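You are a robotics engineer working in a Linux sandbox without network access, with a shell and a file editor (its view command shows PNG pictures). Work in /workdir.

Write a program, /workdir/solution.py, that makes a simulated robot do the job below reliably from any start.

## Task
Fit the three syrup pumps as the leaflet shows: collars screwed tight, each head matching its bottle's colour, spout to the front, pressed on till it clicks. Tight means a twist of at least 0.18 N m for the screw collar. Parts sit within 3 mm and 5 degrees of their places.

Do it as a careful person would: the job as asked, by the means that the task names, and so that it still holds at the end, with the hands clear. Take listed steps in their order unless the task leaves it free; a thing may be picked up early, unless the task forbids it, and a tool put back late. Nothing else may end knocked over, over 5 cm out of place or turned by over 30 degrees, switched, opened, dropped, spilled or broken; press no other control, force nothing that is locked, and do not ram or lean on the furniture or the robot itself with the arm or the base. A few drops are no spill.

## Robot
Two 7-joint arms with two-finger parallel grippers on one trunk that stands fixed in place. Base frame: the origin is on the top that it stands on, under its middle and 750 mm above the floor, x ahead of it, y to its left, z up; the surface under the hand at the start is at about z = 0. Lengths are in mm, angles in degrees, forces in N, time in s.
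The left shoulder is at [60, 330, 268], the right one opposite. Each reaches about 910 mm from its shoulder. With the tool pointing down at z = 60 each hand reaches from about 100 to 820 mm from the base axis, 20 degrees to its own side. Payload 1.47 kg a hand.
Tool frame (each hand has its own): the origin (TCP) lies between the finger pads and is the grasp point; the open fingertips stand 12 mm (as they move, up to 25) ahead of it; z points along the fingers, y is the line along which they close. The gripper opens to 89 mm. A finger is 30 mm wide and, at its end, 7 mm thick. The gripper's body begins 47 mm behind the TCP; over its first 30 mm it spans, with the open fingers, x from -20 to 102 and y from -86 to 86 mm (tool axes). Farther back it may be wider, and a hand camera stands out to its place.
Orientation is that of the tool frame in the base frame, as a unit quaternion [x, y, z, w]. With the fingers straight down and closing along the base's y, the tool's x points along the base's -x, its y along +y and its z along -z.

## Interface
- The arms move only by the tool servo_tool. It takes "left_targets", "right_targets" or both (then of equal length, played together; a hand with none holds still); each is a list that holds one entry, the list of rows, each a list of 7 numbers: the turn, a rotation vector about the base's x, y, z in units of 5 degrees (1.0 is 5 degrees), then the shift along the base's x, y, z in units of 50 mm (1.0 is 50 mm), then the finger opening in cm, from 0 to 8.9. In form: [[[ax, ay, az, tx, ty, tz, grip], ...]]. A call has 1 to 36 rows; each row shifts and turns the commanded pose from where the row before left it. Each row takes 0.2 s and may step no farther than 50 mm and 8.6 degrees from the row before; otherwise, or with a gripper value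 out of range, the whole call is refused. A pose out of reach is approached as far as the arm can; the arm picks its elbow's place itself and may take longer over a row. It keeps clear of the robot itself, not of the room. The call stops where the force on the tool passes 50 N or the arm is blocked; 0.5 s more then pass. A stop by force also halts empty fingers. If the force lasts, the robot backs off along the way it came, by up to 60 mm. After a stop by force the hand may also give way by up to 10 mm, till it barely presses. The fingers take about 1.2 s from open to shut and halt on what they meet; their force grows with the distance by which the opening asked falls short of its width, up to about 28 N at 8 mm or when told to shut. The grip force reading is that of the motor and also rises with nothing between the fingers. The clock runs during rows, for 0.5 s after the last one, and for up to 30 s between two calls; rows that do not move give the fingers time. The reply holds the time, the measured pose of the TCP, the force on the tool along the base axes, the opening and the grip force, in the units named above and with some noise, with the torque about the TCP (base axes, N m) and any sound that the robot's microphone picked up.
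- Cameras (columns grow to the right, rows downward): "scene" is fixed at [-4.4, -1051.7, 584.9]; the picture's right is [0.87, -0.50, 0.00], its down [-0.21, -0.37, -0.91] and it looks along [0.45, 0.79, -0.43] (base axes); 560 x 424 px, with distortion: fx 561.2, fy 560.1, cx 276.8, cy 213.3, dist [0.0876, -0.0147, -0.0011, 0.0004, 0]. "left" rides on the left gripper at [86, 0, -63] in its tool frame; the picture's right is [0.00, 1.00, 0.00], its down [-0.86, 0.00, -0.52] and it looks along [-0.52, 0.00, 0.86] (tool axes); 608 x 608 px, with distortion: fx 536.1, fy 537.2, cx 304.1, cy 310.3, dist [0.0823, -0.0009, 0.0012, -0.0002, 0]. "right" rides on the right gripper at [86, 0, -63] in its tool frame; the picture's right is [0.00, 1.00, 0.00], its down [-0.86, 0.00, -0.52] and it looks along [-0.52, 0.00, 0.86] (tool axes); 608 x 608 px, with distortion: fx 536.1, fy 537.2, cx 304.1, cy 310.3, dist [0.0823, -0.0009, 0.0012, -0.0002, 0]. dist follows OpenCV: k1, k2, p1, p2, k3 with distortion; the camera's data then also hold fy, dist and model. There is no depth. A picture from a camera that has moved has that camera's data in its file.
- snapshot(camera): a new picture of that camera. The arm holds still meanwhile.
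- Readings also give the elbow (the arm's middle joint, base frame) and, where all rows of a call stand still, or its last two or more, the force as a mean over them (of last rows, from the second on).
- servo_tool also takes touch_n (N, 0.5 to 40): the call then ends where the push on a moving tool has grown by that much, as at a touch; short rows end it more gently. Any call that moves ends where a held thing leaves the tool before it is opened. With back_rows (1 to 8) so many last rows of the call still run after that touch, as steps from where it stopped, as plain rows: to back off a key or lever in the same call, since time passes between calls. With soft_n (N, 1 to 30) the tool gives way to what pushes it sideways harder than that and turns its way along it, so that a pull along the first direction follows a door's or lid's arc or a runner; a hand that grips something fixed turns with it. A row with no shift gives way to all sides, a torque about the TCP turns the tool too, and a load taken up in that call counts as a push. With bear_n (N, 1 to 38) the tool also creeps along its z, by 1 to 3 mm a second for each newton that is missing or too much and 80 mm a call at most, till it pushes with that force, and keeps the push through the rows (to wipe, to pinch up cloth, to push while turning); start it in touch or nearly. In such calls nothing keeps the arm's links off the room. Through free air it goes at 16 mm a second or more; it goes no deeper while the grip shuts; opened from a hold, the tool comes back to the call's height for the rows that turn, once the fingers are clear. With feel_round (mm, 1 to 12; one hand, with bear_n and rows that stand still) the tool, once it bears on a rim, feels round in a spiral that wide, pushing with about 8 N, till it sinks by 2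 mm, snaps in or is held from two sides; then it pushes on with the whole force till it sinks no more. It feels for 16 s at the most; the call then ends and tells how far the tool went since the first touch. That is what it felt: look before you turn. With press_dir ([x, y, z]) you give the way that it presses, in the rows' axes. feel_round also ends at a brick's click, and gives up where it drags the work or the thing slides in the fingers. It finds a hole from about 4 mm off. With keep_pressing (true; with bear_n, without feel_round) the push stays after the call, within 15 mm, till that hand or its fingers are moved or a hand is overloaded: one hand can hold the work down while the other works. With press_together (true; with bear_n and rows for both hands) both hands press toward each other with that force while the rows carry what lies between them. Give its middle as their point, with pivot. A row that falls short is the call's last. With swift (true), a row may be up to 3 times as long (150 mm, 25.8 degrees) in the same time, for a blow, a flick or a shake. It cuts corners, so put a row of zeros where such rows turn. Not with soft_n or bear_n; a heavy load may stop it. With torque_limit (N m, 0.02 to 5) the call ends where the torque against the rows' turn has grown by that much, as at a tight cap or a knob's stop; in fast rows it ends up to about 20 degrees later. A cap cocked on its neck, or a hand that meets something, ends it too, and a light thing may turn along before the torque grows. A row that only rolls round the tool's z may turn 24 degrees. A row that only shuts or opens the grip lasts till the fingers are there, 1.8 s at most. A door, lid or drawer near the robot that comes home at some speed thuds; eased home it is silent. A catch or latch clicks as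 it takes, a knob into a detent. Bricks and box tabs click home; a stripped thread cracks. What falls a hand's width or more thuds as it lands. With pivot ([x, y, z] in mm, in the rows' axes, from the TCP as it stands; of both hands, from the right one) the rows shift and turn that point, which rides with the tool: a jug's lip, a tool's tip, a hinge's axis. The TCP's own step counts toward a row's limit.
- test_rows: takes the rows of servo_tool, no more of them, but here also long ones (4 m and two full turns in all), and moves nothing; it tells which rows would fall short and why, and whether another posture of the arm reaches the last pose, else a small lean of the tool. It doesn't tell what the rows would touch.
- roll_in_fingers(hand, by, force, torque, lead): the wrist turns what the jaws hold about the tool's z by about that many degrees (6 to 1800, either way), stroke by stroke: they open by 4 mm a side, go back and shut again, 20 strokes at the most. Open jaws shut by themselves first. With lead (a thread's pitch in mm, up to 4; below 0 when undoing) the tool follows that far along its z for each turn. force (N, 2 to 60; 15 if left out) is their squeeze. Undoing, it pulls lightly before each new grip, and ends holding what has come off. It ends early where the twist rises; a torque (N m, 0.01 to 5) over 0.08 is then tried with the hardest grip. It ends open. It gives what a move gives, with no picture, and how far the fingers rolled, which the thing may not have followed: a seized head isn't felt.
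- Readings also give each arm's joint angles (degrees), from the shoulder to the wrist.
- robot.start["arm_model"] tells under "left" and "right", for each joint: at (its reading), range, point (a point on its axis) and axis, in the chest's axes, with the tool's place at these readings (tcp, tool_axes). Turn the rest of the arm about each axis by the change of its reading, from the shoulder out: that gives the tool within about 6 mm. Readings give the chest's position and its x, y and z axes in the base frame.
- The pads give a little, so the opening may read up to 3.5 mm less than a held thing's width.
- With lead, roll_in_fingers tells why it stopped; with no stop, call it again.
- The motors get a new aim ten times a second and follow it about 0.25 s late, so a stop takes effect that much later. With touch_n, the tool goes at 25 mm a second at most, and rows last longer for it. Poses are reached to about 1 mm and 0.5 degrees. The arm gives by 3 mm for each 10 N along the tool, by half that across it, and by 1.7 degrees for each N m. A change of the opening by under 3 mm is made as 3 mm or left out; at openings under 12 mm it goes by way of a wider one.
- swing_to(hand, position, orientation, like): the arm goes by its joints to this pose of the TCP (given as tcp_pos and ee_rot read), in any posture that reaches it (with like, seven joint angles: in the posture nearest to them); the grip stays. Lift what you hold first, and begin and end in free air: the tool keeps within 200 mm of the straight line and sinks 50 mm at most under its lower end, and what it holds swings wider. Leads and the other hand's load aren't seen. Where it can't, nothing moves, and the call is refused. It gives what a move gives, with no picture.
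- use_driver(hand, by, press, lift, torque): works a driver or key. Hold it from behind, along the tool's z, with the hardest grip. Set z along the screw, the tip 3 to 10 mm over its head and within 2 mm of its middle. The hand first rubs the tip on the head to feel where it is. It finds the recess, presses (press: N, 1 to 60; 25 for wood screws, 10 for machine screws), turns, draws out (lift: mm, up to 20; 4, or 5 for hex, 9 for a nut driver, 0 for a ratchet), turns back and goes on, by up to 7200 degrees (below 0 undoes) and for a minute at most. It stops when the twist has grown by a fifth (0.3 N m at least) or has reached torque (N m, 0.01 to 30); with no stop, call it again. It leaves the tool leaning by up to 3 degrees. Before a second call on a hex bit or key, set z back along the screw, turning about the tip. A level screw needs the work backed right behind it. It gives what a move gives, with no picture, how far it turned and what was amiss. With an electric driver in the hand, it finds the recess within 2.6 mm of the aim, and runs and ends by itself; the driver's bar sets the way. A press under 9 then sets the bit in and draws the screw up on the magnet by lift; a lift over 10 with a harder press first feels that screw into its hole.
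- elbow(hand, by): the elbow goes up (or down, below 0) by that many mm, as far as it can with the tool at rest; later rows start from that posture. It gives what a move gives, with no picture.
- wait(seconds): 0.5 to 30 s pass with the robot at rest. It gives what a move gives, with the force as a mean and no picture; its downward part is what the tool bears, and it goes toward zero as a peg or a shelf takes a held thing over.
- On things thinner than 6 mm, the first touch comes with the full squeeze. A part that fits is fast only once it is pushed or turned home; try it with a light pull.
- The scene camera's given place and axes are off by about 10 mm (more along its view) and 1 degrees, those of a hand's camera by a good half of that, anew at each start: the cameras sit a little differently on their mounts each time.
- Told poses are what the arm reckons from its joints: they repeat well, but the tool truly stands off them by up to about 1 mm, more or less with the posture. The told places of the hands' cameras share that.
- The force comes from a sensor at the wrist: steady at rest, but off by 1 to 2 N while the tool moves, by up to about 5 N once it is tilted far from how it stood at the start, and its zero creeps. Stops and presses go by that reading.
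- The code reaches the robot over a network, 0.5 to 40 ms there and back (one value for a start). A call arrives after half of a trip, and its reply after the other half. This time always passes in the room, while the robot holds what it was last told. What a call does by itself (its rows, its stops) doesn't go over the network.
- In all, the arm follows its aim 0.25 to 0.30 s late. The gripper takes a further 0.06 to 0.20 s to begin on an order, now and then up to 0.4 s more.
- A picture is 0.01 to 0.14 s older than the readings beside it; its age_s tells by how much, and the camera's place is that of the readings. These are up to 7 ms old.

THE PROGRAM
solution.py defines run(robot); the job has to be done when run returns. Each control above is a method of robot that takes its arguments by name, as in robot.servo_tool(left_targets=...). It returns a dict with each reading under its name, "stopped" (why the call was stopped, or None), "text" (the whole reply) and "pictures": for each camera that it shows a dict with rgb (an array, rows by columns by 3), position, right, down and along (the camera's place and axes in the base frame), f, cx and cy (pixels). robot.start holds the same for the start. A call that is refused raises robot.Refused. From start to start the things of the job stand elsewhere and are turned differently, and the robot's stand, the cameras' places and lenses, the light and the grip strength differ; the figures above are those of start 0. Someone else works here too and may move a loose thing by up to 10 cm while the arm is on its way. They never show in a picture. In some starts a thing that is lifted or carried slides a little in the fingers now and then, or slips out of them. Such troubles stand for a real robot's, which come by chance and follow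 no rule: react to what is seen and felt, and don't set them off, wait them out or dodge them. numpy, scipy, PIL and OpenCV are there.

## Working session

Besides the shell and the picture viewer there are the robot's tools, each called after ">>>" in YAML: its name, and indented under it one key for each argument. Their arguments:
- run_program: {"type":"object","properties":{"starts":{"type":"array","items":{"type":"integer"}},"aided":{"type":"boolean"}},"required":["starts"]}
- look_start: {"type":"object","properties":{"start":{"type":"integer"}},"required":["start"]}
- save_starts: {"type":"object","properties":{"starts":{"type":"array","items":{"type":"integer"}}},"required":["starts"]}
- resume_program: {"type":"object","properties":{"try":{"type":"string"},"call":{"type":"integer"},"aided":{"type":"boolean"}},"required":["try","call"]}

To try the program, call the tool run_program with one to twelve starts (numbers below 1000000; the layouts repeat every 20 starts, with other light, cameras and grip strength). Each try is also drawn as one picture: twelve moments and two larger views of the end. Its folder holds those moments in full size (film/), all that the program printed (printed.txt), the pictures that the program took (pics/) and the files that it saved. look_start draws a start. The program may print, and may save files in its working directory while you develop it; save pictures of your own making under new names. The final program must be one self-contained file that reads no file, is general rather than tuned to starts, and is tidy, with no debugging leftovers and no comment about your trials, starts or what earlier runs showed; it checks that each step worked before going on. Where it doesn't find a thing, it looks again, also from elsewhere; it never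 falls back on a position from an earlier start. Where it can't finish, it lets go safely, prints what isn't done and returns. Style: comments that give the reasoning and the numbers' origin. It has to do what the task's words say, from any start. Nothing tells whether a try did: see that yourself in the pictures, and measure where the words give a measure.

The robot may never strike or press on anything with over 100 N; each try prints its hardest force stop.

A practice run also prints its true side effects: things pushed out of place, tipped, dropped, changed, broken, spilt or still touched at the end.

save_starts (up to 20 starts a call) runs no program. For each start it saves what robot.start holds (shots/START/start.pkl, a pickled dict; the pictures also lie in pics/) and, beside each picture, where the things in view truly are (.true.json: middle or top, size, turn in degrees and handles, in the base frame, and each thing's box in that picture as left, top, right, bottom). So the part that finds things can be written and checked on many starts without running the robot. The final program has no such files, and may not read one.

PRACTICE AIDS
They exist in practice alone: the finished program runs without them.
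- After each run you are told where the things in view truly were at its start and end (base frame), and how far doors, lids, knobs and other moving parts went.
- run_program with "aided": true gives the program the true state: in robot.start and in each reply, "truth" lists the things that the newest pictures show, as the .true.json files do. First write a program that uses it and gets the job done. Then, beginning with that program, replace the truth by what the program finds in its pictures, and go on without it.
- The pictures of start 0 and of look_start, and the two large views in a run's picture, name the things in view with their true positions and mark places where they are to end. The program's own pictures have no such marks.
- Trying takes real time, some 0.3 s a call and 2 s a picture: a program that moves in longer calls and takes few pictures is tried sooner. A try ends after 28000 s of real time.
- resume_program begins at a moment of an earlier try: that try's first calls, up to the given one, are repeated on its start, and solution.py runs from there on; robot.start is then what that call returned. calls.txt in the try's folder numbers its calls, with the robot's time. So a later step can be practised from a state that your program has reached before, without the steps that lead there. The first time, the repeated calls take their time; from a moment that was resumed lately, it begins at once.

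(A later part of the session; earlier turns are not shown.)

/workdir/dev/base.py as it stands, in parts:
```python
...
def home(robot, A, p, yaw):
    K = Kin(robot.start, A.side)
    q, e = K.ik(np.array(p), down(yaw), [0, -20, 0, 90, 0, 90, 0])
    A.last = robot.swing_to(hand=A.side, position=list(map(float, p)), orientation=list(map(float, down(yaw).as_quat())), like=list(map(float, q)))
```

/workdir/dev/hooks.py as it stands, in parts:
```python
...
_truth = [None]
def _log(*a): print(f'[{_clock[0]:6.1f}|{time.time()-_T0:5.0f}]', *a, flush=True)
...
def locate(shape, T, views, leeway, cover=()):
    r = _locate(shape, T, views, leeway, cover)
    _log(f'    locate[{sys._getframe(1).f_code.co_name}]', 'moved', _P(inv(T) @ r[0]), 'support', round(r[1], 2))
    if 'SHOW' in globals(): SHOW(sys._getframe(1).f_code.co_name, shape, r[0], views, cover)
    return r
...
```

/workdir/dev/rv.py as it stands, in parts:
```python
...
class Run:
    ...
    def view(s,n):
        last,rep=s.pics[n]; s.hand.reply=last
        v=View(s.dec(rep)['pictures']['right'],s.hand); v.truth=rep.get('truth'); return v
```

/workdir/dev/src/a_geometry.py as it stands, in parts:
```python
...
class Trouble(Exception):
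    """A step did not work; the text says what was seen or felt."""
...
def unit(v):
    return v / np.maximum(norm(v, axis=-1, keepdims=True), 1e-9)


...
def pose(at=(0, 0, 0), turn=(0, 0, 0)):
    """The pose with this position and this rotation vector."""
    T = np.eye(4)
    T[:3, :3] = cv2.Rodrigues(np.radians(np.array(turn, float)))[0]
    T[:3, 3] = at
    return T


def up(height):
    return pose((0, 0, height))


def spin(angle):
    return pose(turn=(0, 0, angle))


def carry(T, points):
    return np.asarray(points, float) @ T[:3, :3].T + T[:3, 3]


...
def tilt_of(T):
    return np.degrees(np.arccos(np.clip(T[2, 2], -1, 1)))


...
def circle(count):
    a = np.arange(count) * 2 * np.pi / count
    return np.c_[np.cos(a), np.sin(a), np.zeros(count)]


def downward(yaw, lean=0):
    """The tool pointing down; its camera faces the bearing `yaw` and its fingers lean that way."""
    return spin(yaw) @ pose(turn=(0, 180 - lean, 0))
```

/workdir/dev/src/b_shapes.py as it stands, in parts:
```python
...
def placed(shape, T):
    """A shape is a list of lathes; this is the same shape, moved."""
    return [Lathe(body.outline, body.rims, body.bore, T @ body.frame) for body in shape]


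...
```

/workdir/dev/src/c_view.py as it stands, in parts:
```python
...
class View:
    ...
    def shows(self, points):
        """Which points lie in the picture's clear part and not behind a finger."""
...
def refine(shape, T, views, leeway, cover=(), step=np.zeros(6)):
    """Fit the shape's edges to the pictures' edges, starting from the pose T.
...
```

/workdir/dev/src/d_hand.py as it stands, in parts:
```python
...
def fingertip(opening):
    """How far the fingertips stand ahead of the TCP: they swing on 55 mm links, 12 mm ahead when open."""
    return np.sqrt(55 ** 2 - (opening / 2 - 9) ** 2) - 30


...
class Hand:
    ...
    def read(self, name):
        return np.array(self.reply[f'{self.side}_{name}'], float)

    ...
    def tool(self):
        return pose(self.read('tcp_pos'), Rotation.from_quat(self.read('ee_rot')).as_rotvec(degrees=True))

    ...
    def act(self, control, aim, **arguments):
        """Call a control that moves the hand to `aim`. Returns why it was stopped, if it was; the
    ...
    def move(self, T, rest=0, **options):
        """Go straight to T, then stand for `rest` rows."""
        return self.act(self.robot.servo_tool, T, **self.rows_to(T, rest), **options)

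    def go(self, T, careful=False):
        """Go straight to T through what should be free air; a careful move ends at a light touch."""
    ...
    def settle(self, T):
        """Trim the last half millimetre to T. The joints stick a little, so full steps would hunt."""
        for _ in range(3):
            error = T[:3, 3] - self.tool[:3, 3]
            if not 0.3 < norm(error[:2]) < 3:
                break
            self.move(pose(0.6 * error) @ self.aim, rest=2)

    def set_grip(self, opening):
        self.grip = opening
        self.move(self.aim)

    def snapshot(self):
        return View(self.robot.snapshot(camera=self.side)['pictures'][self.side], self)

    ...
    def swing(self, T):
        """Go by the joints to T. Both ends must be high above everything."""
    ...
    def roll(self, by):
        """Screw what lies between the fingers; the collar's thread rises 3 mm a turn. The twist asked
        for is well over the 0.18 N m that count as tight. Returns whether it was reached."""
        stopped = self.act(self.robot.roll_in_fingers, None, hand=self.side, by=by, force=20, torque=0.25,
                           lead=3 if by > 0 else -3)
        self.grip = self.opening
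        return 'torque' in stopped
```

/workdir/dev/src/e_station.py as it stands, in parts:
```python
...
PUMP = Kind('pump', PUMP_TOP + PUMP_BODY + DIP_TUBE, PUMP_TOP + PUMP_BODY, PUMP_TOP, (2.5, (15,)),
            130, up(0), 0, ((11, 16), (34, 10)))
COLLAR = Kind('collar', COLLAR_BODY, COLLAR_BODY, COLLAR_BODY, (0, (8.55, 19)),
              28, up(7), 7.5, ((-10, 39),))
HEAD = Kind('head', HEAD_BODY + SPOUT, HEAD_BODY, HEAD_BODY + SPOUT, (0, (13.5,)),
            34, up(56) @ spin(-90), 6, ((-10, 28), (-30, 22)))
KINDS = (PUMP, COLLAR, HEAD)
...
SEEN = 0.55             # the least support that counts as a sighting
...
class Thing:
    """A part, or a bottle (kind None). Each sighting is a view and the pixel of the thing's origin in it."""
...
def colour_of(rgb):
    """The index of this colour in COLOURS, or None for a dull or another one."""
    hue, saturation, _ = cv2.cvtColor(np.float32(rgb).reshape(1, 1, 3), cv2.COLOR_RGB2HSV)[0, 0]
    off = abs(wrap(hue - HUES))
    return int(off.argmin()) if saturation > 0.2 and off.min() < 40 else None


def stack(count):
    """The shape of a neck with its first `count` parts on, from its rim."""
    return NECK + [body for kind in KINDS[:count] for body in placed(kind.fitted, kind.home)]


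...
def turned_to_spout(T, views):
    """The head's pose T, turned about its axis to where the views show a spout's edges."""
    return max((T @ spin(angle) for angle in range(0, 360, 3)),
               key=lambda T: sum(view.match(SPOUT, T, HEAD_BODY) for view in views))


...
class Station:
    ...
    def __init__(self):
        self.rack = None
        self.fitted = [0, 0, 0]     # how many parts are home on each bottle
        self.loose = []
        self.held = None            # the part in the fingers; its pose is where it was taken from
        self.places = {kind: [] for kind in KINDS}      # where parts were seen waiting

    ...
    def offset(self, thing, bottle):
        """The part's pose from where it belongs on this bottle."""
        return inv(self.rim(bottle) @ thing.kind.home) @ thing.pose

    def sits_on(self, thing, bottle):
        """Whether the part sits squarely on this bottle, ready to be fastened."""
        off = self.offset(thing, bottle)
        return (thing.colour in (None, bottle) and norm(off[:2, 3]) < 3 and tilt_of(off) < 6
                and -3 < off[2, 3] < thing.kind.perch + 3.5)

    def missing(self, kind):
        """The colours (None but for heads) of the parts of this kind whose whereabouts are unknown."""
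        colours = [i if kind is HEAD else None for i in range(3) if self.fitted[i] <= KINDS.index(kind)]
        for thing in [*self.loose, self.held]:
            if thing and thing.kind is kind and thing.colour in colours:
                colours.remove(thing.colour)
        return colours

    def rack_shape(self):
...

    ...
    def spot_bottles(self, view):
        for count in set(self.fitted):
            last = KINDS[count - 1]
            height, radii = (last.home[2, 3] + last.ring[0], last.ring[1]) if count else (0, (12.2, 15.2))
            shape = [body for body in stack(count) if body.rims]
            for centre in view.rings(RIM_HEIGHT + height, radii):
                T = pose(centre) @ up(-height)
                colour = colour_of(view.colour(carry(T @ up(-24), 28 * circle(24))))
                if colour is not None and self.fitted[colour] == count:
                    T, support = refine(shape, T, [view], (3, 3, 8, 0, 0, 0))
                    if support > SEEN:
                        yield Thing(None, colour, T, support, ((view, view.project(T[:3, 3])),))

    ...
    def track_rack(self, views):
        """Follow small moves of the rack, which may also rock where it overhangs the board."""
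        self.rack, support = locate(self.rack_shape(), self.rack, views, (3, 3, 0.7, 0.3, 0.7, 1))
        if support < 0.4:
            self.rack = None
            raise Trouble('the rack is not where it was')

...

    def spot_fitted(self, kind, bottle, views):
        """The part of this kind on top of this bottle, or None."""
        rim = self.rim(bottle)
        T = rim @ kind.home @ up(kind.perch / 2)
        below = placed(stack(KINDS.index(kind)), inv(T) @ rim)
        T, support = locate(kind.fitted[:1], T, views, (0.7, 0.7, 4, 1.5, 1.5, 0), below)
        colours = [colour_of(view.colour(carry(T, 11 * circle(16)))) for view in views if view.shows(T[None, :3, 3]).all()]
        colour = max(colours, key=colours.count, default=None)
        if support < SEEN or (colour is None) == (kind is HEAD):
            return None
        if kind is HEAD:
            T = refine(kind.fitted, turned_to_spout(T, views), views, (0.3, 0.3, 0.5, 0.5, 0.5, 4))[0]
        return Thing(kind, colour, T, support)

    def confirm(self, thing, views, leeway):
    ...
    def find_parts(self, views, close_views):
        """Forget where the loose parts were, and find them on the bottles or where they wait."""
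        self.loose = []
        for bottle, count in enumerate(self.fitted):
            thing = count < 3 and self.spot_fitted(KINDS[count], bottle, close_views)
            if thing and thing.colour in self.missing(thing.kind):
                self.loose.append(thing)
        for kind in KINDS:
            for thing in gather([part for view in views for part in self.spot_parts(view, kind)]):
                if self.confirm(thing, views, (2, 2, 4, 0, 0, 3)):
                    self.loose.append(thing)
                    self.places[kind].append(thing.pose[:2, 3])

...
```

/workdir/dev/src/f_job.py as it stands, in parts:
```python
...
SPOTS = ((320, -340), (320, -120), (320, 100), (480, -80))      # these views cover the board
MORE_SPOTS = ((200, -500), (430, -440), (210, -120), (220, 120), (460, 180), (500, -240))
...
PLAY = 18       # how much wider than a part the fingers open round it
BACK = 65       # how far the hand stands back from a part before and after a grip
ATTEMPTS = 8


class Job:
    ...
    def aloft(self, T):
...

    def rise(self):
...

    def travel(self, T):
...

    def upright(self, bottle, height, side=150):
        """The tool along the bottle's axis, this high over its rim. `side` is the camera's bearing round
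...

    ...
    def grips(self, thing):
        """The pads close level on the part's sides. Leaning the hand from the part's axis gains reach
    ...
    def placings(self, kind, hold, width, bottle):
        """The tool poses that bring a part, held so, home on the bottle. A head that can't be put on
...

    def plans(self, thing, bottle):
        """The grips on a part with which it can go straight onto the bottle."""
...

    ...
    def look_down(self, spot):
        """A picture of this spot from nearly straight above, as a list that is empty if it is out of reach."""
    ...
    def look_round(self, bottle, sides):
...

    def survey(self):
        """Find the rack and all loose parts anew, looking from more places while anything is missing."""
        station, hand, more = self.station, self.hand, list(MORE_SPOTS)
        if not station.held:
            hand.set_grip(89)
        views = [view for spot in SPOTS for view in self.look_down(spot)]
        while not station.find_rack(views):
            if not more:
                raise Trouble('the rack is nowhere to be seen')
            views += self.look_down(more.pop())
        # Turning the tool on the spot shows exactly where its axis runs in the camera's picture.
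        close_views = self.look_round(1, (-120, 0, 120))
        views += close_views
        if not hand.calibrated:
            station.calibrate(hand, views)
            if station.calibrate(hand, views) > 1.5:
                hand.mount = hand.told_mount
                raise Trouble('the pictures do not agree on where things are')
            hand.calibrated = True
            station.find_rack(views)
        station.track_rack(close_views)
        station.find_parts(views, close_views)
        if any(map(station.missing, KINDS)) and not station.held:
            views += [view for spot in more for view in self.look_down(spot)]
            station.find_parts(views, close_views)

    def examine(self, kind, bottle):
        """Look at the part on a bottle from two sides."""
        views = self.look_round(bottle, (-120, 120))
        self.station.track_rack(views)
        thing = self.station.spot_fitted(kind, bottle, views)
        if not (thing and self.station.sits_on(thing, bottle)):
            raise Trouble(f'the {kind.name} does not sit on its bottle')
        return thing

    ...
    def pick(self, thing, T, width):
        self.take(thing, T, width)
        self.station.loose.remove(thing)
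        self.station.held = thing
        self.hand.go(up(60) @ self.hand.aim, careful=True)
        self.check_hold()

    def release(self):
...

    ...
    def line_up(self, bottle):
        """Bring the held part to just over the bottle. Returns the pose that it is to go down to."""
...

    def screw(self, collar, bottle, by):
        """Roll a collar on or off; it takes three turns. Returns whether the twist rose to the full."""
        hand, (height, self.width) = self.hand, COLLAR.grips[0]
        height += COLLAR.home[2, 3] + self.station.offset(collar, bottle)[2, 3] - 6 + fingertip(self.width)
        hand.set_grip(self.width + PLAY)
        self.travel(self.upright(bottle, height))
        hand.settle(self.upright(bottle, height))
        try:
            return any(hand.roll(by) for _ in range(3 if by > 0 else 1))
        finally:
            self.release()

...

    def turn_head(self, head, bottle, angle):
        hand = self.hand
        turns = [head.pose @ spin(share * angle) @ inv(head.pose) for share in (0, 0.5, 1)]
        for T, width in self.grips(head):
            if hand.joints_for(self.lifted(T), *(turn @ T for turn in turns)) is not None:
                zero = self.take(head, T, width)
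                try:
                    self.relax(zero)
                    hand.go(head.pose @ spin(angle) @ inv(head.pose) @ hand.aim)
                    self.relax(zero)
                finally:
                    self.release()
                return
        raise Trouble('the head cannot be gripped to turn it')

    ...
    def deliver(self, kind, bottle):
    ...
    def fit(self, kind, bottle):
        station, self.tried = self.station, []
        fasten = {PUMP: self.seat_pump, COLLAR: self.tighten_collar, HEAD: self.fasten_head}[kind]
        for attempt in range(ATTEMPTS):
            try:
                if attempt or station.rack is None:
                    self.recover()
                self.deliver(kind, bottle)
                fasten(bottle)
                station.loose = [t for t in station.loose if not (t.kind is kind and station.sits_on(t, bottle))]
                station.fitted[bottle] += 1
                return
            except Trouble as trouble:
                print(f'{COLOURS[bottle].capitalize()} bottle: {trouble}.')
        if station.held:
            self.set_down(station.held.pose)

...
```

```bash
cd /workdir/dev; grep -ln "REPLAY\|resume" *.py ../runs/*/solution.py; cat base.py | head -60; sed -n 255,264p ../runs/014_start11/calls.txt; python3 - <<'EOF'
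import pickle
L=pickle.load(open('/workdir/runs/014_start11/replay.pkl','rb'))
for n in (202,203,259,260): print(n,L[n][0],L[n][1],L[n][2]['text'][:1500]); print()
EOF
```

```text
hooks.py
../runs/012_start8/solution.py
../runs/013_start1/solution.py
../runs/013_start12/solution.py
../runs/013_start16/solution.py
../runs/013_start9/solution.py
../runs/014_start1/solution.py
../runs/014_start11/solution.py
../runs/014_start16/solution.py
../runs/014_start2/solution.py
../runs/014_start4/solution.py
../runs/014_start9/solution.py
import pickle
import numpy as np
from scipy.spatial.transform import Rotation as Rot

def down(yaw, tilt=0.0):
    """tool pointing down, camera looking toward azimuth yaw; tilt>0 leans the fingers toward that azimuth"""
    return Rot.from_euler('z', yaw, degrees=True) * Rot.from_euler('y', 180 - tilt, degrees=True)

class Arm:
    def __init__(s, robot, side):
        s.r, s.side = robot, side
        s.last = robot.start
        s.grip = min(89, robot.start[side + '_gripper_width'])
        s.n = 0
    @property
    def p(s): return np.array(s.last[s.side + '_tcp_pos'], float)
    @property
    def R(s): return Rot.from_quat(s.last[s.side + '_ee_rot'])
    def rows(s, rows, **kw):
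        s.last = s.r.servo_tool(**{s.side + '_targets': [[list(map(float, r)) for r in rows]]}, **kw)
        return s.last
    def go(s, p, R=None, step=40, astep=8, **kw):
        R = s.R if R is None else R
        d = np.array(p, float) - s.p
        w = np.degrees((R * s.R.inv()).as_rotvec())
        n = int(max(1, np.ceil(np.linalg.norm(d) / step), np.ceil(np.linalg.norm(w) / astep)))
        rows = [[*(w / n / 5), *(d / n / 50), s.grip / 10]] * n
        for i in range(0, n, 36):
            r = s.rows(rows[i:i + 36], **kw)
            if r['stopped']: print('STOP', r['stopped']); break
        return r
    def setgrip(s, w, n=1):
        s.grip = w
        return s.rows([[0] * 6 + [w / 10]] * n)
    def snap(s, cam=None, name=None):
        cam = cam or s.side
        r = s.r.snapshot(camera=cam)
        s.n += 1
        pickle.dump({'snap': r, 'last': s.last}, open(f'snap_{name or s.side + str(s.n)}.pkl', 'wb'))
        return r
    def look(s, target, dist, yaw, elev=59, **kw):
        R = down(yaw, 58.8 - elev)
        along = R.apply([-0.5188, 0, 0.8549])
        cam = np.array(target, float) - along * dist
        r = s.go(cam - R.apply([86, 0, -63]), R)
        return r

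class Kin:
    def __init__(s, robot_start, side):
        m = robot_start['arm_model'][side]
        s.at = np.array(m['at']); s.pt = np.array(m['point']) + robot_start['chest position']; s.ax = np.array(m['axis'])
        s.ax /= np.linalg.norm(s.ax, axis=1)[:, None]
        s.tcp = np.array(m['tcp']) + robot_start['chest position']; s.R0 = Rot.from_matrix(np.array(m['tool_axes']).T)
        s.rng = np.array(m['range'])
    def fk(s, q):
        R, t = np.eye(3), np.zeros(3); P = []; A = []
        for i in range(7):
            p = R @ s.pt[i] + t; a = R @ s.ax[i]; P.append(p); A.append(a)
            Ri = Rot.from_rotvec(a * np.radians(q[i] - s.at[i])).as_matrix()
            R = Ri @ R; t = Ri @ (t - p) + p
255 521.6 s swing_to
256 522.6 s servo_tool
257 522.6 s test_rows
258 528.2 s servo_tool
259 572.4 s roll_in_fingers
260 612.0 s roll_in_fingers
261 612.7 s servo_tool
262 612.8 s test_rows
263 616.3 s servo_tool
264 616.4 s test_rows
202 roll_in_fingers {'hand': 'right', 'by': 720, 'force': 20, 'torque': 0.25, 'lead': 3} clock: 379.1
left_tcp_pos: [250.0, 545.1, 399.7]
left_ee_rot: [1.0, -0.001, 0.001, 0.002]
left_contact_force: [0.1, -0.3, -0.2]
left_mean force: [0.24, -0.09, -0.21]
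left_moment: [0.04, 0.01, -0.01]
left_gripper_width: 89.0
left_grip_force: 0.0
left_joint angles: [14.8, -48.6, -33.9, 117.6, -25.3, 104.2, -15.9]
left_elbow: [-117.0, 406.9, 494.0]
right_tcp_pos: [533.3, -44.2, 158.2]
right_ee_rot: [1.0, 0.01, -0.017, -0.005]
right_contact_force: [0.5, -0.2, -0.4]
right_mean force: [0.38, -0.05, -0.55]
right_moment: [0.04, 0.07, 0.03]
right_gripper_width: 57.3
right_grip_force: 0.1
right_joint angles: [32.1, 20.6, -1.7, 101.6, 2.5, 59.3, 28.1]
right_elbow: [189.9, -249.9, 523.9]
chest position: [-0.1, 0.1, 268.0]
chest axes: [[1.0, 0.0, 0.0], [0.0, 1.0, 0.0], [0.0, 0.0, 1.0]]
fingers rolled: 720.0
strokes: 5

203 roll_in_fingers {'hand': 'right', 'by': 720, 'force': 20, 'torque': 0.25, 'lead': 3} clock: 440.4
left_tcp_pos: [250.0, 545.1, 399.7]
left_ee_rot: [1.0, -0.001, 0.001, 0.002]
left_contact_force: [0.1, -0.2, -0.3]
left_mean force: [0.22, -0.09, -0.31]
left_moment: [0.01, 0.01, -0.01]
left_gripper_width: 89.0
left_grip_force: 0.0
left_joint angles: [14.7, -48.6, -33.9, 117.6, -25.3, 104.2, -15.9]
left_elbow: [-117.0, 406.9, 494.0]
right_tcp_pos: [534.5, -44.9, 154.7]
right_ee_rot: [-0.605, 0.796, 0.014, -0.007]
right_contact_force: [0.3, 0.0, -0.4]
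right_mean force: [0.26, -0.27, -0.25]
right_moment: [-0.01, 0.04, 0.03]
right_gripper_width: 56.3
right_grip_force: 0.0
right_joint angles: [89.0, 59.6, -85.3, 97.7, 60.8, 83.8, 100.2]
right_elbow: [117.0, -76.1, 413.0]
chest position: [-0.1, 0.1, 268.0]
chest axes: [[1.0, 0.0, 0.0], [0.0, 1.0, 0.0], [0.0, 0.0, 1.0]]
fingers rolled: 334.0
strokes: 9
stopped: the twist at the wrist rose to the torque asked for

259 roll_in_fingers {'hand': 'right', 'by': 720, 'force': 20, 'torque': 0.25, 'lead': 3} clock: 572.4
left_tcp_pos: [250.1, 545.1, 399.7]
left_ee_rot: [1.0, -0.001, 0.001, 0.002]
left_contact_force: [0.4, -0.2, -0.2]
left_mean force: [0.18, -0.03, -0.18]
left_moment: [0.02, 0.07, 0.0]
left_gripper_width: 89.0
left_grip_force: 0.1
left_joint angles: [14.7, -48.6, -33.9, 117.6, -25.3, 104.1, -16.0]
left_elbow: [-117.2, 407.0, 495.1]
right_tcp_pos: [441.6, -66.0, 158.0]
right_ee_rot: [0.999, 0.041, -0.016, -0.008]
right_contact_force: [0.4, 0.0, 0.4]
right_mean force: [0.44, -0.13, 0.13]
right_moment: [0.0, 0.04, 0.04]
right_gripper_width: 57.6
right_grip_force: 0.0
right_joint angles: [23.3, 4.5, 10.9, 123.6, 1.1, 53.0, 28.8]
right_elbow: [125.2, -291.0, 556.0]
chest position: [-0.1, 0.1, 268.0]
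chest axes: [[1.0, 0.0, 0.0], [0.0, 1.0, 0.0], [0.0, 0.0, 1.0]]
fingers rolled: 720.0
strokes: 5

260 roll_in_fingers {'hand': 'right', 'by': 720, 'force': 20, 'torque': 0.25, 'lead': 3} clock: 612.0
left_tcp_pos: [250.0, 545.1, 399.7]
left_ee_rot: [1.0, -0.001, 0.001, 0.002]
left_contact_force: [0.2, 0.0, -0.2]
left_mean force: [0.17, -0.05, -0.25]
left_moment: [0.0, 0.04, 0.0]
left_gripper_width: 89.0
left_grip_force: 0.1
left_joint angles: [14.6, -48.5, -33.8, 117.6, -25.3, 104.1, -16.0]
left_elbow: [-117.0, 405.9, 495.0]
right_tcp_pos: [442.7, -65.8, 154.7]
right_ee_rot: [0.913, 0.407, -0.012, -0.011]
right_contact_force: [0.5, -0.1, -0.3]
right_mean force: [0.47, -0.11, -0.27]
right_moment: [0.02, 0.07, 0.04]
right_gripper_width: 57.9
right_grip_force: 0.0
right_joint angles: [19.0, 5.1, 15.3, 123.6, 0.2, 52.5, -13.9]
right_elbow: [128.2, -291.9, 555.0]
chest position: [-0.1, 0.1, 268.0]
chest axes: [[1.0, 0.0, 0.0], [0.0, 1.0, 0.0], [0.0, 0.0, 1.0]]
fingers rolled: 352.0
strokes: 5
stopped: the twist at the wrist rose to the torque asked for
```

```bash
cd /workdir/dev; cat > ../solution.py <<'EOF'
import numpy as np, os
from scipy.spatial.transform import Rotation as Rot
np.set_printoptions(precision=3, suppress=True)
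def run(robot):
    print(sorted(robot.start.keys()), os.getcwd(), os.path.exists('/workdir/runs/014_start11/replay.pkl'))
    def show(tag, r):
        R = Rot.from_quat(r['right_ee_rot']).as_matrix()
        print(tag, r['clock'], r['right_tcp_pos'], 'yaw %.2f' % np.degrees(np.arctan2(R[1, 0], R[0, 0])), 'F', r.get('right_mean force', r['right_contact_force']), 'M', r['right_moment'], 'w', r['right_gripper_width'], r['right_grip_force'], r.get('stopped'), r.get('heard'), r.get('fingers rolled'), r.get('strokes'), r['right_joint angles'][6])
        return R
    def rows(rr, **k): return robot.servo_tool(right_targets=[[list(map(float, x)) for x in rr]], **k)
    def truth():
        p = robot.snapshot(camera='scene')
        print([(t['name'], t['centre'], t['yaw']) for t in p.get('truth', []) if 'rack' in t['name'] or 'collar' in t['name']])
    truth()
    r = robot.roll_in_fingers(hand='right', by=720, force=20, lead=3); R = show('roll', r); truth()
    z = R[:, 2]
    show('rest', rows([[0] * 6 + [5.7]] * 3))
    show('shut', rows([[0] * 7])); show('rest', rows([[0] * 7] * 3))
    show('push', rows([[0, 0, 0, *(z * 5.5 / 50), 0]] + [[0] * 7] * 3))
    for i in range(30):
        r = rows([[*(z * 1.5 / 5), 0, 0, 0, 0]] + [[0] * 7] * 3); show(f'turn {i}', r)
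        if abs(r['right_moment'][2]) > 0.45: break
    truth()
    show('rest', rows([[0] * 7] * 5))
    show('unpush', rows([[0, 0, 0, *(-z * 5.5 / 50), 0]] + [[0] * 7] * 3))
    show('open', rows([[0] * 6 + [5.7]])); show('rest', rows([[0] * 6 + [5.7]] * 3)); truth()
    show('shut', rows([[0] * 7])); show('rest', rows([[0] * 7] * 3))
    show('push', rows([[0, 0, 0, *(z * 5.5 / 50), 0]] + [[0] * 7] * 3))
    for i in range(16):
        r = rows([[*(-z * 1 / 5), 0, 0, 0, 0]] + [[0] * 7] * 3); show(f'back {i}', r)
    truth()
EOF
```

```text
(no output)
```

>>> resume_program:
  try: "014_start11"
  call: 259
  aided: true

```text
start 11: the program ran to its end; ended at 664 s after 37 calls; force stops 0; side effects: pump collar2 is still touched; picture: runs/015_start11/film.png
truly, at the start (base frame, mm): syrup rack middle [439.0, -66.0, 74.0], turned -167.0 degrees; syrup pump middle [319.0, 130.0, 92.0], turned -90.0 degrees; syrup pump middle [389.0, 130.0, 92.0], turned -90.0 degrees; screw collar middle [224.0, -20.0, 18.0], turned -90.0 degrees; pump head middle [299.0, -331.0, 21.0], turned -70.0 degrees; screw collar middle [224.0, -100.0, 18.0], turned -90.0 degrees; pump head middle [209.0, -314.0, 21.0], turned -125.0 degrees; screw collar middle [223.0, -180.0, 18.0], turned -90.0 degrees; pump head middle [399.0, -342.0, 21.0], turned -30.0 degrees; pump holder middle [319.0, 130.0, 36.0], turned -90.0 degrees; short blue board middle [299.0, -100.0, 4.0], turned -90.0 degrees; leaflet middle [578.0, -420.0, 133.0], turned -90.0 degrees
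truly, at the end (base frame, mm): syrup rack middle [442.0, -64.0, 74.0], turned 174.0 degrees; syrup pump middle [349.0, -56.0, 105.0], turned -110.0 degrees; syrup pump middle [537.0, -73.0, 101.0], turned -111.0 degrees; syrup pump middle [443.0, -64.0, 103.0], turned -110.0 degrees; screw collar middle [538.0, -74.0, 136.0], turned -75.0 degrees; pump head middle [299.0, -331.0, 21.0], turned -70.0 degrees; screw collar middle [224.0, -100.0, 18.0], turned -90.0 degrees; pump head middle [209.0, -314.0, 21.0], turned -125.0 degrees; screw collar middle [443.0, -64.0, 138.0], turned -61.0 degrees; pump head middle [399.0, -341.0, 21.0], turned -30.0 degrees; short blue board middle [299.0, -100.0, 4.0], turned -90.0 degrees; pump holder middle [319.0, 130.0, 36.0], turned -90.0 degrees; leaflet middle [578.0, -420.0, 133.0], turned -90.0 degrees
, -65.5, 155.6] yaw 88.70 F [0.43, -0.14, -0.06] M [-0.09, -0.2, 0.07] w 37.8 27.3 None None None None -54.0
push 641.6 [443.8, -65.5, 155.4] yaw 88.70 F [-1.75, -2.67, 10.45] M [-0.16, 0.04, 0.07] w 37.8 28.5 None None None None -54.2
back 0 643.0 [443.7, -65.4, 155.4] yaw 89.10 F [-2.48, -2.08, 10.72] M [-0.05, 0.1, -0.28] w 37.8 28.5 None None None None -54.5
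back 1 644.4 [443.7, -65.4, 155.3] yaw 89.99 F [-2.32, -2.46, 10.72] M [-0.02, 0.16, -0.28] w 37.8 27.6 None None None None -55.4
back 2 645.7 [444.2, -65.3, 155.3] yaw 90.88 F [-1.48, -2.26, 10.34] M [0.0, -0.03, -0.35] w 37.8 27.6 None None None None -56.5
back 3 647.1 [443.8, -65.3, 155.3] yaw 91.94 F [-2.31, -2.38, 11.14] M [-0.08, 0.27, -0.26] w 37.8 28.1 None None None None -57.5
back 4 648.5 [443.6, -65.3, 155.3] yaw 92.99 F [-1.66, -2.14, 10.89] M [-0.09, 0.38, -0.2] w 37.8 27.8 None None None None -58.5
back 5 649.9 [443.7, -65.2, 155.4] yaw 94.29 F [-1.4, -2.17, 10.54] M [-0.09, 0.13, -0.11] w 37.8 27.9 None None None None -59.8
back 6 651.2 [443.7, -65.2, 155.4] yaw 95.02 F [-1.77, -2.67, 10.53] M [-0.06, 0.21, -0.11] w 37.8 27.9 None None None None -60.6
back 7 652.6 [443.7, -65.2, 155.3] yaw 96.40 F [-1.6, -2.54, 10.52] M [-0.08, 0.21, -0.04] w 37.8 27.7 None None None None -62.0
back 8 654.0 [443.7, -65.2, 155.3] yaw 97.37 F [-1.43, -2.38, 10.59] M [-0.12, 0.26, -0.02] w 37.8 28.2 None None None None -62.8
back 9 655.3 [443.8, -65.1, 155.4] yaw 98.50 F [-1.87, -2.74, 10.53] M [-0.12, 0.18, -0.01] w 37.8 27.9 None None None None -64.0
back 10 656.7 [443.9, -65.0, 155.4] yaw 99.40 F [-1.94, -3.17, 10.47] M [0.13, 0.06, 0.0] w 37.8 27.7 None None None None -64.8
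back 11 658.1 [443.8, -65.0, 155.4] yaw 100.29 F [-1.71, -2.98, 10.66] M [-0.1, 0.23, 0.0] w 37.8 27.7 None None None None -65.7
back 12 659.4 [444.0, -64.8, 155.7] yaw 101.60 F [-2.05, -3.38, 10.97] M [-0.01, 0.14, -0.01] w 37.8 27.8 None None None None -67.0
back 13 660.8 [444.0, -64.8, 155.7] yaw 102.49 F [-1.63, -3.08, 10.37] M [-0.02, 0.18, -0.01] w 37.8 27.7 None None None None -67.9
back 14 662.2 [444.2, -64.6, 155.8] yaw 103.39 F [-1.83, -3.33, 10.5] M [0.17, 0.06, 0.02] w 37.8 27.9 None None None None -68.7
back 15 663.5 [444.0, -64.7, 155.7] yaw 104.38 F [-0.39, -1.17, 9.9] M [-0.04, 0.12, 0.01] w 37.8 27.9 None None None None -69.6
[('syrup rack', [442.0, -64.0, 74.0], 174.0), ('screw collar', [538.0, -74.0, 136.0], -75.0), ('screw collar', [224.0, -100.0, 18.0], -90.0), ('screw collar', [443.0, -64.0, 138.0], -61.0)]
```

```bash
cd /workdir/runs; cut -c1-230 015_start11/printed.txt | head -40
```

```text
['arm_model', 'chest axes', 'chest position', 'clock', 'fingers rolled', 'left_contact_force', 'left_ee_rot', 'left_elbow', 'left_grip_force', 'left_gripper_width', 'left_joint angles', 'left_mean force', 'left_moment', 'left_tcp_
[('syrup rack', [440.0, -66.0, 74.0], -167.0), ('screw collar', [534.0, -45.0, 136.0], -56.0), ('screw collar', [224.0, -100.0, 18.0], -90.0), ('screw collar', [441.0, -66.0, 141.0], -46.0)]
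roll 621.2 [442.5, -65.8, 155.2] yaw 94.61 F [0.15, -0.07, 0.03] M [-0.01, 0.03, 0.03] w 57.9 0.1 it turns too hard, or the strokes slip, at about 0.72 N m None 389.0 6 -60.0
[('syrup rack', [441.0, -65.0, 74.0], 175.0), ('screw collar', [537.0, -74.0, 136.0], -74.0), ('screw collar', [224.0, -100.0, 18.0], -90.0), ('screw collar', [442.0, -65.0, 138.0], -70.0)]
rest 622.4 [442.5, -65.8, 155.2] yaw 94.61 F [0.25, -0.03, -0.02] M [0.01, 0.03, 0.04] w 57.9 0.1 None None None None -60.0
shut 624.3 [442.5, -65.8, 155.2] yaw 94.61 F [0.08, -0.13, 0.18] M [0.01, 0.02, 0.03] w 37.8 27.9 None None None None -59.9
rest 625.5 [442.5, -65.8, 155.2] yaw 94.61 F [-0.05, -0.08, 0.21] M [0.0, 0.02, 0.07] w 37.8 28.3 None None None None -59.9
push 626.8 [443.4, -65.8, 155.2] yaw 94.77 F [-2.73, -2.62, 9.22] M [-0.03, 0.16, 0.07] w 37.8 27.1 None None None None -60.1
turn 0 628.2 [443.2, -65.8, 155.2] yaw 93.72 F [-1.86, -2.8, 8.08] M [-0.07, 0.1, 0.36] w 37.8 27.8 None None None None -59.0
turn 1 629.6 [443.5, -65.8, 155.2] yaw 92.26 F [-1.65, -2.77, 8.38] M [-0.02, 0.12, 0.37] w 37.8 27.3 None None None None -57.6
turn 2 630.9 [443.7, -65.6, 155.2] yaw 90.97 F [-0.55, -2.44, 8.21] M [-0.07, 0.0, 0.45] w 37.8 27.2 None None None None -56.3
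turn 3 632.4 [444.2, -65.1, 155.2] yaw 89.67 F [-0.63, -1.94, 7.9] M [0.01, -0.05, 0.55] w 37.8 27.7 None None None None -54.9
[('syrup rack', [442.0, -65.0, 74.0], 174.0), ('screw collar', [538.0, -75.0, 135.0], -75.0), ('screw collar', [224.0, -100.0, 18.0], -90.0), ('screw collar', [444.0, -65.0, 138.0], -75.0)]
rest 634.0 [444.3, -65.0, 155.2] yaw 89.19 F [-0.38, -2.09, 8.19] M [-0.07, -0.08, 0.32] w 37.8 28.0 None None None None -54.4
unpush 635.4 [443.3, -65.1, 155.1] yaw 89.11 F [2.44, 0.73, -0.03] M [-0.11, -0.47, 0.23] w 37.8 27.2 None None None None -54.0
open 636.5 [442.8, -65.5, 155.4] yaw 88.53 F [1.15, 0.28, -0.24] M [0.02, 0.0, 0.03] w 57.3 0.1 None None None None -54.0
rest 637.7 [442.8, -65.5, 155.5] yaw 88.53 F [0.33, -0.18, -0.12] M [0.02, 0.04, 0.03] w 57.3 0.0 None None None None -54.0
[('syrup rack', [442.0, -65.0, 74.0], 174.0), ('screw collar', [537.0, -76.0, 136.0], -75.0), ('screw collar', [224.0, -100.0, 18.0], -90.0), ('screw collar', [443.0, -65.0, 138.0], -75.0)]
shut 639.1 [443.5, -65.4, 155.6] yaw 88.54 F [0.54, -0.15, -0.07] M [-0.1, -0.28, -0.03] w 38.1 27.6 None None None None -53.8
rest 640.3 [443.3, -65.5, 155.6] yaw 88.70 F [0.43, -0.14, -0.06] M [-0.09, -0.2, 0.07] w 37.8 27.3 None None None None -54.0
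push 641.6 [443.8, -65.5, 155.4] yaw 88.70 F [-1.75, -2.67, 10.45] M [-0.16, 0.04, 0.07] w 37.8 28.5 None None None None -54.2
back 0 643.0 [443.7, -65.4, 155.4] yaw 89.10 F [-2.48, -2.08, 10.72] M [-0.05, 0.1, -0.28] w 37.8 28.5 None None None None -54.5
back 1 644.4 [443.7, -65.4, 155.3] yaw 89.99 F [-2.32, -2.46, 10.72] M [-0.02, 0.16, -0.28] w 37.8 27.6 None None None None -55.4
back 2 645.7 [444.2, -65.3, 155.3] yaw 90.88 F [-1.48, -2.26, 10.34] M [0.0, -0.03, -0.35] w 37.8 27.6 None None None None -56.5
back 3 647.1 [443.8, -65.3, 155.3] yaw 91.94 F [-2.31, -2.38, 11.14] M [-0.08, 0.27, -0.26] w 37.8 28.1 None None None None -57.5
back 4 648.5 [443.6, -65.3, 155.3] yaw 92.99 F [-1.66, -2.14, 10.89] M [-0.09, 0.38, -0.2] w 37.8 27.8 None None None None -58.5
back 5 649.9 [443.7, -65.2, 155.4] yaw 94.29 F [-1.4, -2.17, 10.54] M [-0.09, 0.13, -0.11] w 37.8 27.9 None None None None -59.8
back 6 651.2 [443.7, -65.2, 155.4] yaw 95.02 F [-1.77, -2.67, 10.53] M [-0.06, 0.21, -0.11] w 37.8 27.9 None None None None -60.6
back 7 652.6 [443.7, -65.2, 155.3] yaw 96.40 F [-1.6, -2.54, 10.52] M [-0.08, 0.21, -0.04] w 37.8 27.7 None None None None -62.0
back 8 654.0 [443.7, -65.2, 155.3] yaw 97.37 F [-1.43, -2.38, 10.59] M [-0.12, 0.26, -0.02] w 37.8 28.2 None None None None -62.8
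back 9 655.3 [443.8, -65.1, 155.4] yaw 98.50 F [-1.87, -2.74, 10.53] M [-0.12, 0.18, -0.01] w 37.8 27.9 None None None None -64.0
back 10 656.7 [443.9, -65.0, 155.4] yaw 99.40 F [-1.94, -3.17, 10.47] M [0.13, 0.06, 0.0] w 37.8 27.7 None None None None -64.8
back 11 658.1 [443.8, -65.0, 155.4] yaw 100.29 F [-1.71, -2.98, 10.66] M [-0.1, 0.23, 0.0] w 37.8 27.7 None None None None -65.7
back 12 659.4 [444.0, -64.8, 155.7] yaw 101.60 F [-2.05, -3.38, 10.97] M [-0.01, 0.14, -0.01] w 37.8 27.8 None None None None -67.0
back 13 660.8 [444.0, -64.8, 155.7] yaw 102.49 F [-1.63, -3.08, 10.37] M [-0.02, 0.18, -0.01] w 37.8 27.7 None None None None -67.9
back 14 662.2 [444.2, -64.6, 155.8] yaw 103.39 F [-1.83, -3.33, 10.5] M [0.17, 0.06, 0.02] w 37.8 27.9 None None None None -68.7
back 15 663.5 [444.0, -64.7, 155.7] yaw 104.38 F [-0.39, -1.17, 9.9] M [-0.04, 0.12, 0.01] w 37.8 27.9 None None None None -69.6
[('syrup rack', [442.0, -64.0, 74.0], 174.0), ('screw collar', [538.0, -74.0, 136.0], -75.0), ('screw collar', [224.0, -100.0, 18.0], -90.0), ('screw collar', [443.0, -64.0, 138.0], -61.0)]
```

```bash
cd /workdir/dev; cp -r src src_v2; python3 - <<'EOF'
import re
def sub(f,a,b,n=1):
    s=open(f).read(); assert s.count(a)>=1,(f,a); open(f,'w').write(s.replace(a,b)) if n==0 or s.count(a)==1 else 1/0
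f='src/d_hand.py'
sub(f,'''        """Screw what lies between the fingers; the collar's thread rises 3 mm a turn. The twist asked
        for is well over the 0.18 N m that count as tight. Returns whether it was reached."""
        stopped = self.act(self.robot.roll_in_fingers, None, hand=self.side, by=by, force=20, torque=0.25,
                           lead=3 if by > 0 else -3)
        self.grip = self.opening
        return 'torque' in stopped
''','''        """Run a collar along its thread, which rises 3 mm a turn; on the way down, only till the
        twist begins to rise. Returns why it stopped, if it did."""
        limits = {'torque': 0.08, 'lead': 3} if by > 0 else {'torque': 0.5, 'lead': -3}
        stopped = self.act(self.robot.roll_in_fingers, None, hand=self.side, by=by, force=20, **limits)
        self.grip = self.opening
        return stopped
''')
f='src/e_station.py'
sub(f,'''        for count in set(self.fitted):
            last''','''        perched = [count + 1 for count in self.fitted if count < 3 and self.touched]
        for count in {*self.fitted, *perched}:
            last''')
sub(f,"if colour is not None and self.fitted[colour] == count:","if colour is not None and count - self.fitted[colour] in (0, 1):")
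sub(f,"        self.loose = []\n        self.held = None ","        self.touched = False        # whether anything may have been put on a bottle yet\n        self.loose = []\n        self.held = None ")
sub(f,'''        self.rack, support = locate(self.rack_shape(), self.rack, views, (3, 3, 0.7, 0.3, 0.7, 1))
''','''        cover = [body for thing in self.loose if self.bottle_under(thing) is not None
                 for body in placed(thing.kind.fitted, inv(self.rack) @ thing.pose)]
        self.rack, support = locate(self.rack_shape(), self.rack, views, (3, 3, 0.7, 0.3, 0.7, 1), cover)
''')
sub(f,'''    def sits_on(self, thing, bottle):
        """Whether the part sits squarely on this bottle, ready to be fastened."""
        off = self.offset(thing, bottle)
        return (thing.colour in (None, bottle) and norm(off[:2, 3]) < 3 and tilt_of(off) < 6
                and -3 < off[2, 3] < thing.kind.perch + 3.5)
''','''    def bottle_under(self, thing):
        """The bottle that this part is on top of, or None."""
        return next((i for i in range(3) if norm(self.offset(thing, i)[:3, 3] * (1, 1, 0.4)) < 12), None)

    def sits_on(self, thing, bottle):
        """Whether the part sits squarely on this bottle, ready to be fastened."""
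        off = self.offset(thing, bottle)
        return (thing.colour in (None, bottle) and self.fitted[bottle] == KINDS.index(thing.kind)
                and norm(off[:2, 3]) < 4 and tilt_of(off) < 7 and -3 < off[2, 3] < thing.kind.perch + 3.5)
''')
sub(f,'''    def spot_fitted(self, kind, bottle, views):
        """The part of this kind on top of this bottle, or None."""
        rim = self.rim(bottle)
        T = rim @ kind.home @ up(kind.perch / 2)
        below = placed(stack(KINDS.index(kind)), inv(T) @ rim)
        T, support = locate(kind.fitted[:1], T, views, (0.7, 0.7, 4, 1.5, 1.5, 0), below)
        colours = [colour_of(view.colour(carry(T, 11 * circle(16)))) for view in views if view.shows(T[None, :3, 3]).all()]
        colour = max(colours, key=colours.count, default=None)
        if support < SEEN or (colour is None) == (kind is HEAD):
            return None
        if kind is HEAD:
            T = refine(kind.fitted, turned_to_spout(T, views), views, (0.3, 0.3, 0.5, 0.5, 0.5, 4))[0]
        return Thing(kind, colour, T, support)
''','''    def spot_on(self, bottle, kind, views):
        """The part of this kind on top of this bottle, or None. It is noted among the loose parts."""
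        self.loose = [thing for thing in self.loose if self.bottle_under(thing) != bottle]
        rim = self.rim(bottle)
        T = rim @ kind.home @ up(kind.perch / 2)
        below = placed(stack(KINDS.index(kind)), inv(T) @ rim)
        T, support = locate(kind.fitted[:1], T, views, (1.5, 1.5, 4, 1.5, 1.5, 0), below)
        colour = colour_in(views, T) if kind is HEAD else None
        if support < SEEN or colour not in self.missing(kind):
            return None
        if kind is HEAD:
            T = refine(kind.fitted, turned_to_spout(T, views), views, (0.3, 0.3, 0.5, 0.5, 0.5, 4))[0]
        self.loose.append(Thing(kind, colour, T, support))
        return self.loose[-1]
''')
sub(f,'''def stack(count):''','''def colour_in(views, T):
    """The colour that most views show for a head at T."""
    top = carry(T, 10 * circle(16))
    colours = [colour_of(view.colour(top)) for view in views if view.shows(top).all()]
    return max(colours, key=colours.count, default=None)


def stack(count):''')
sub(f,'''            thing = count < 3 and self.spot_fitted(KINDS[count], bottle, close_views)
            if thing and thing.colour in self.missing(thing.kind):
                self.loose.append(thing)
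''','''            if count < 3 and self.touched:
                self.spot_on(bottle, KINDS[count], close_views)
        self.track_rack(close_views)
''')
f='src/f_job.py'
sub(f,"        station.track_rack(close_views)\n        station.find_parts","        station.find_parts")
sub(f,'''        self.station.track_rack(views)
        thing = self.station.spot_fitted(kind, bottle, views)
''','''        thing = self.station.spot_on(bottle, kind, views)
        self.station.track_rack(views)
''')
sub(f,'''        self.station.loose.remove(thing)
        self.station.held = thing
        self.hand.go(up(60) @ self.hand.aim, careful=True)
''','''        self.station.touched = True
        try:
            self.hand.go(up(60) @ self.hand.aim, careful=True)
        except Trouble:
            self.release()
            raise
        self.station.loose.remove(thing)
        self.station.held = thing
''')
a=open(f).read(); i=a.index("    def screw(self"); j=a.index("    def turn_head")
a=a[:i]+'''    def reach_collar(self, collar, bottle):
        hand, (height, self.width) = self.hand, COLLAR.grips[0]
        height += COLLAR.home[2, 3] + self.station.offset(collar, bottle)[2, 3] - 6 + fingertip(self.width)
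        hand.set_grip(self.width + PLAY)
        self.travel(self.upright(bottle, height))
        hand.settle(self.upright(bottle, height))

    def twist_tight(self):
        """Turn the collar on till the twist is nearly twice the 0.18 N m asked for, which takes some
        12 degrees. Pressing down with about 10 N meanwhile keeps the rack from turning along."""
        hand, twist = self.hand, 0
        hand.move(hand.aim, rest=3)
        zero, unloaded = hand.force, hand.read('moment')
        hand.set_grip(0)
        hand.move(hand.aim @ up(5))
        for _ in range(25):
            if twist > TIGHT or hand.move(hand.aim @ spin(1.5), rest=3):
                break
            twist = (unloaded - hand.read('moment')) @ hand.tool[:3, 2]
        hand.move(hand.aim @ up(-5), rest=1)
        return twist > TIGHT

    def tighten_collar(self, bottle):
        self.reach_collar(self.examine(COLLAR, bottle), bottle)
        try:        # the thread has three turns, and up to one more passes before it catches
            tight = any(self.hand.roll(720) for _ in range(3)) and self.twist_tight()
        finally:
            self.release()
        collar = self.examine(COLLAR, bottle)
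        if tight and self.station.offset(collar, bottle)[2, 3] > 2.5:
            self.reach_collar(collar, bottle)
            self.hand.roll(-1260)
            self.release()
            raise Trouble('the collar jammed before it was down')
        if not tight:
            raise Trouble('the collar did not come tight')

'''+a[j:]
a=a.replace("ATTEMPTS = 8\n","TIGHT = 0.33    # N m\nATTEMPTS = 8\n")
a=a.replace('''            return
        if not station.held:
            plan = next(''','''            return
        if not station.held:
            things = [thing for thing in things if not any(station.sits_on(thing, other) for other in range(3))]
            plan = next(''')
a=a.replace("station.loose = [t for t in station.loose if not (t.kind is kind and station.sits_on(t, bottle))]","station.loose = [thing for thing in station.loose if not station.sits_on(thing, bottle)]")
open(f,'w').write(a)
EOF
cat > x_drop.py <<'EOF'

def _run(robot):
    job = Job(robot); S = job.station; hand = job.hand
    rng = np.random.default_rng(int(abs(robot.start['left_tcp_pos'][0]) * 10 + robot.start['pictures']['right']['f'] * 10))
    job.idle.swing(pose((250, 545, 400)) @ downward(180))
    job.survey()
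    def pictures():
        hand.set_grip(89); seen = {}
        def note():
            for t in _truth[0]:
                if 'pump' in t['name'] and 'holder' not in t['name'] or 'collar' in t['name']: seen[(t['name'], tuple(t['centre']))] = t
        for spot in SPOTS:
            job.look_down(spot); note()
        for side in (-120, 0, 120):
            job.look_round(1, (side,)); note()
        for spot in MORE_SPOTS:
            job.look_down(spot); note()
        for t in seen.values(): _log('TRUE', t['name'], t['centre'], t['size'], t['yaw'], t['tilt'], t['foot_top_z'])
    def drop(kind, bottle):
        things = [t for t in S.loose if t.kind is kind and t.colour in (None, bottle) and S.bottle_under(t) is None]
        plan = next(((thing, *grip) for thing in things for grip in job.plans(thing, bottle)), None)
        if not plan: return
        job.pick(*plan)
        phase = rng.choice(3, p=(0.25, 0.3, 0.45))
        T, _ = next(job.placings(kind, job.hold, job.width, bottle))
        if phase == 0:
            goal = job.aloft(hand.aim); goal = up((goal[2, 3] - hand.aim[2, 3]) * rng.uniform(0, .7)) @ hand.aim
            hand.go(goal); goal = up(60) @ goal
        elif phase == 1:
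            job.rise(); a = hand.aim[:3, 3].copy(); b = job.aloft(T)[:3, 3]; u = rng.uniform(0, .7)
            hand.go(pose((b - a) * u) @ hand.aim); goal = pose(unit(b - a) * 90) @ hand.aim
        else:
            job.line_up(bottle)
            hand.go(up(rng.uniform(10, 70)) @ hand.aim); goal = up(-8) @ hand.aim
        _log('DROP', kind.name, bottle, 'phase', phase, hand.tool[:3, 3])
        hand.grip = job.width + 5
        try: hand.move(goal, rest=5)
        except Trouble: pass
        hand.set_grip(job.width + 25); S.held = None; job.rise()
    for kind in KINDS:
        for bottle in range(3):
            job.tried = []
            try:
                if kind is PUMP and rng.random() < 0.6:
                    job.deliver(kind, bottle); S.fitted[bottle] = 1
                else: drop(kind, bottle)
            except Trouble as t:
                _log('trouble', t); S.held = None; hand.set_grip(89); job.rise()
                if S.rack is None: S.rack = rack
            rack = S.rack
        pictures()
EOF
./make.sh x_drop.py
```

```text
1320 ../solution.py
```

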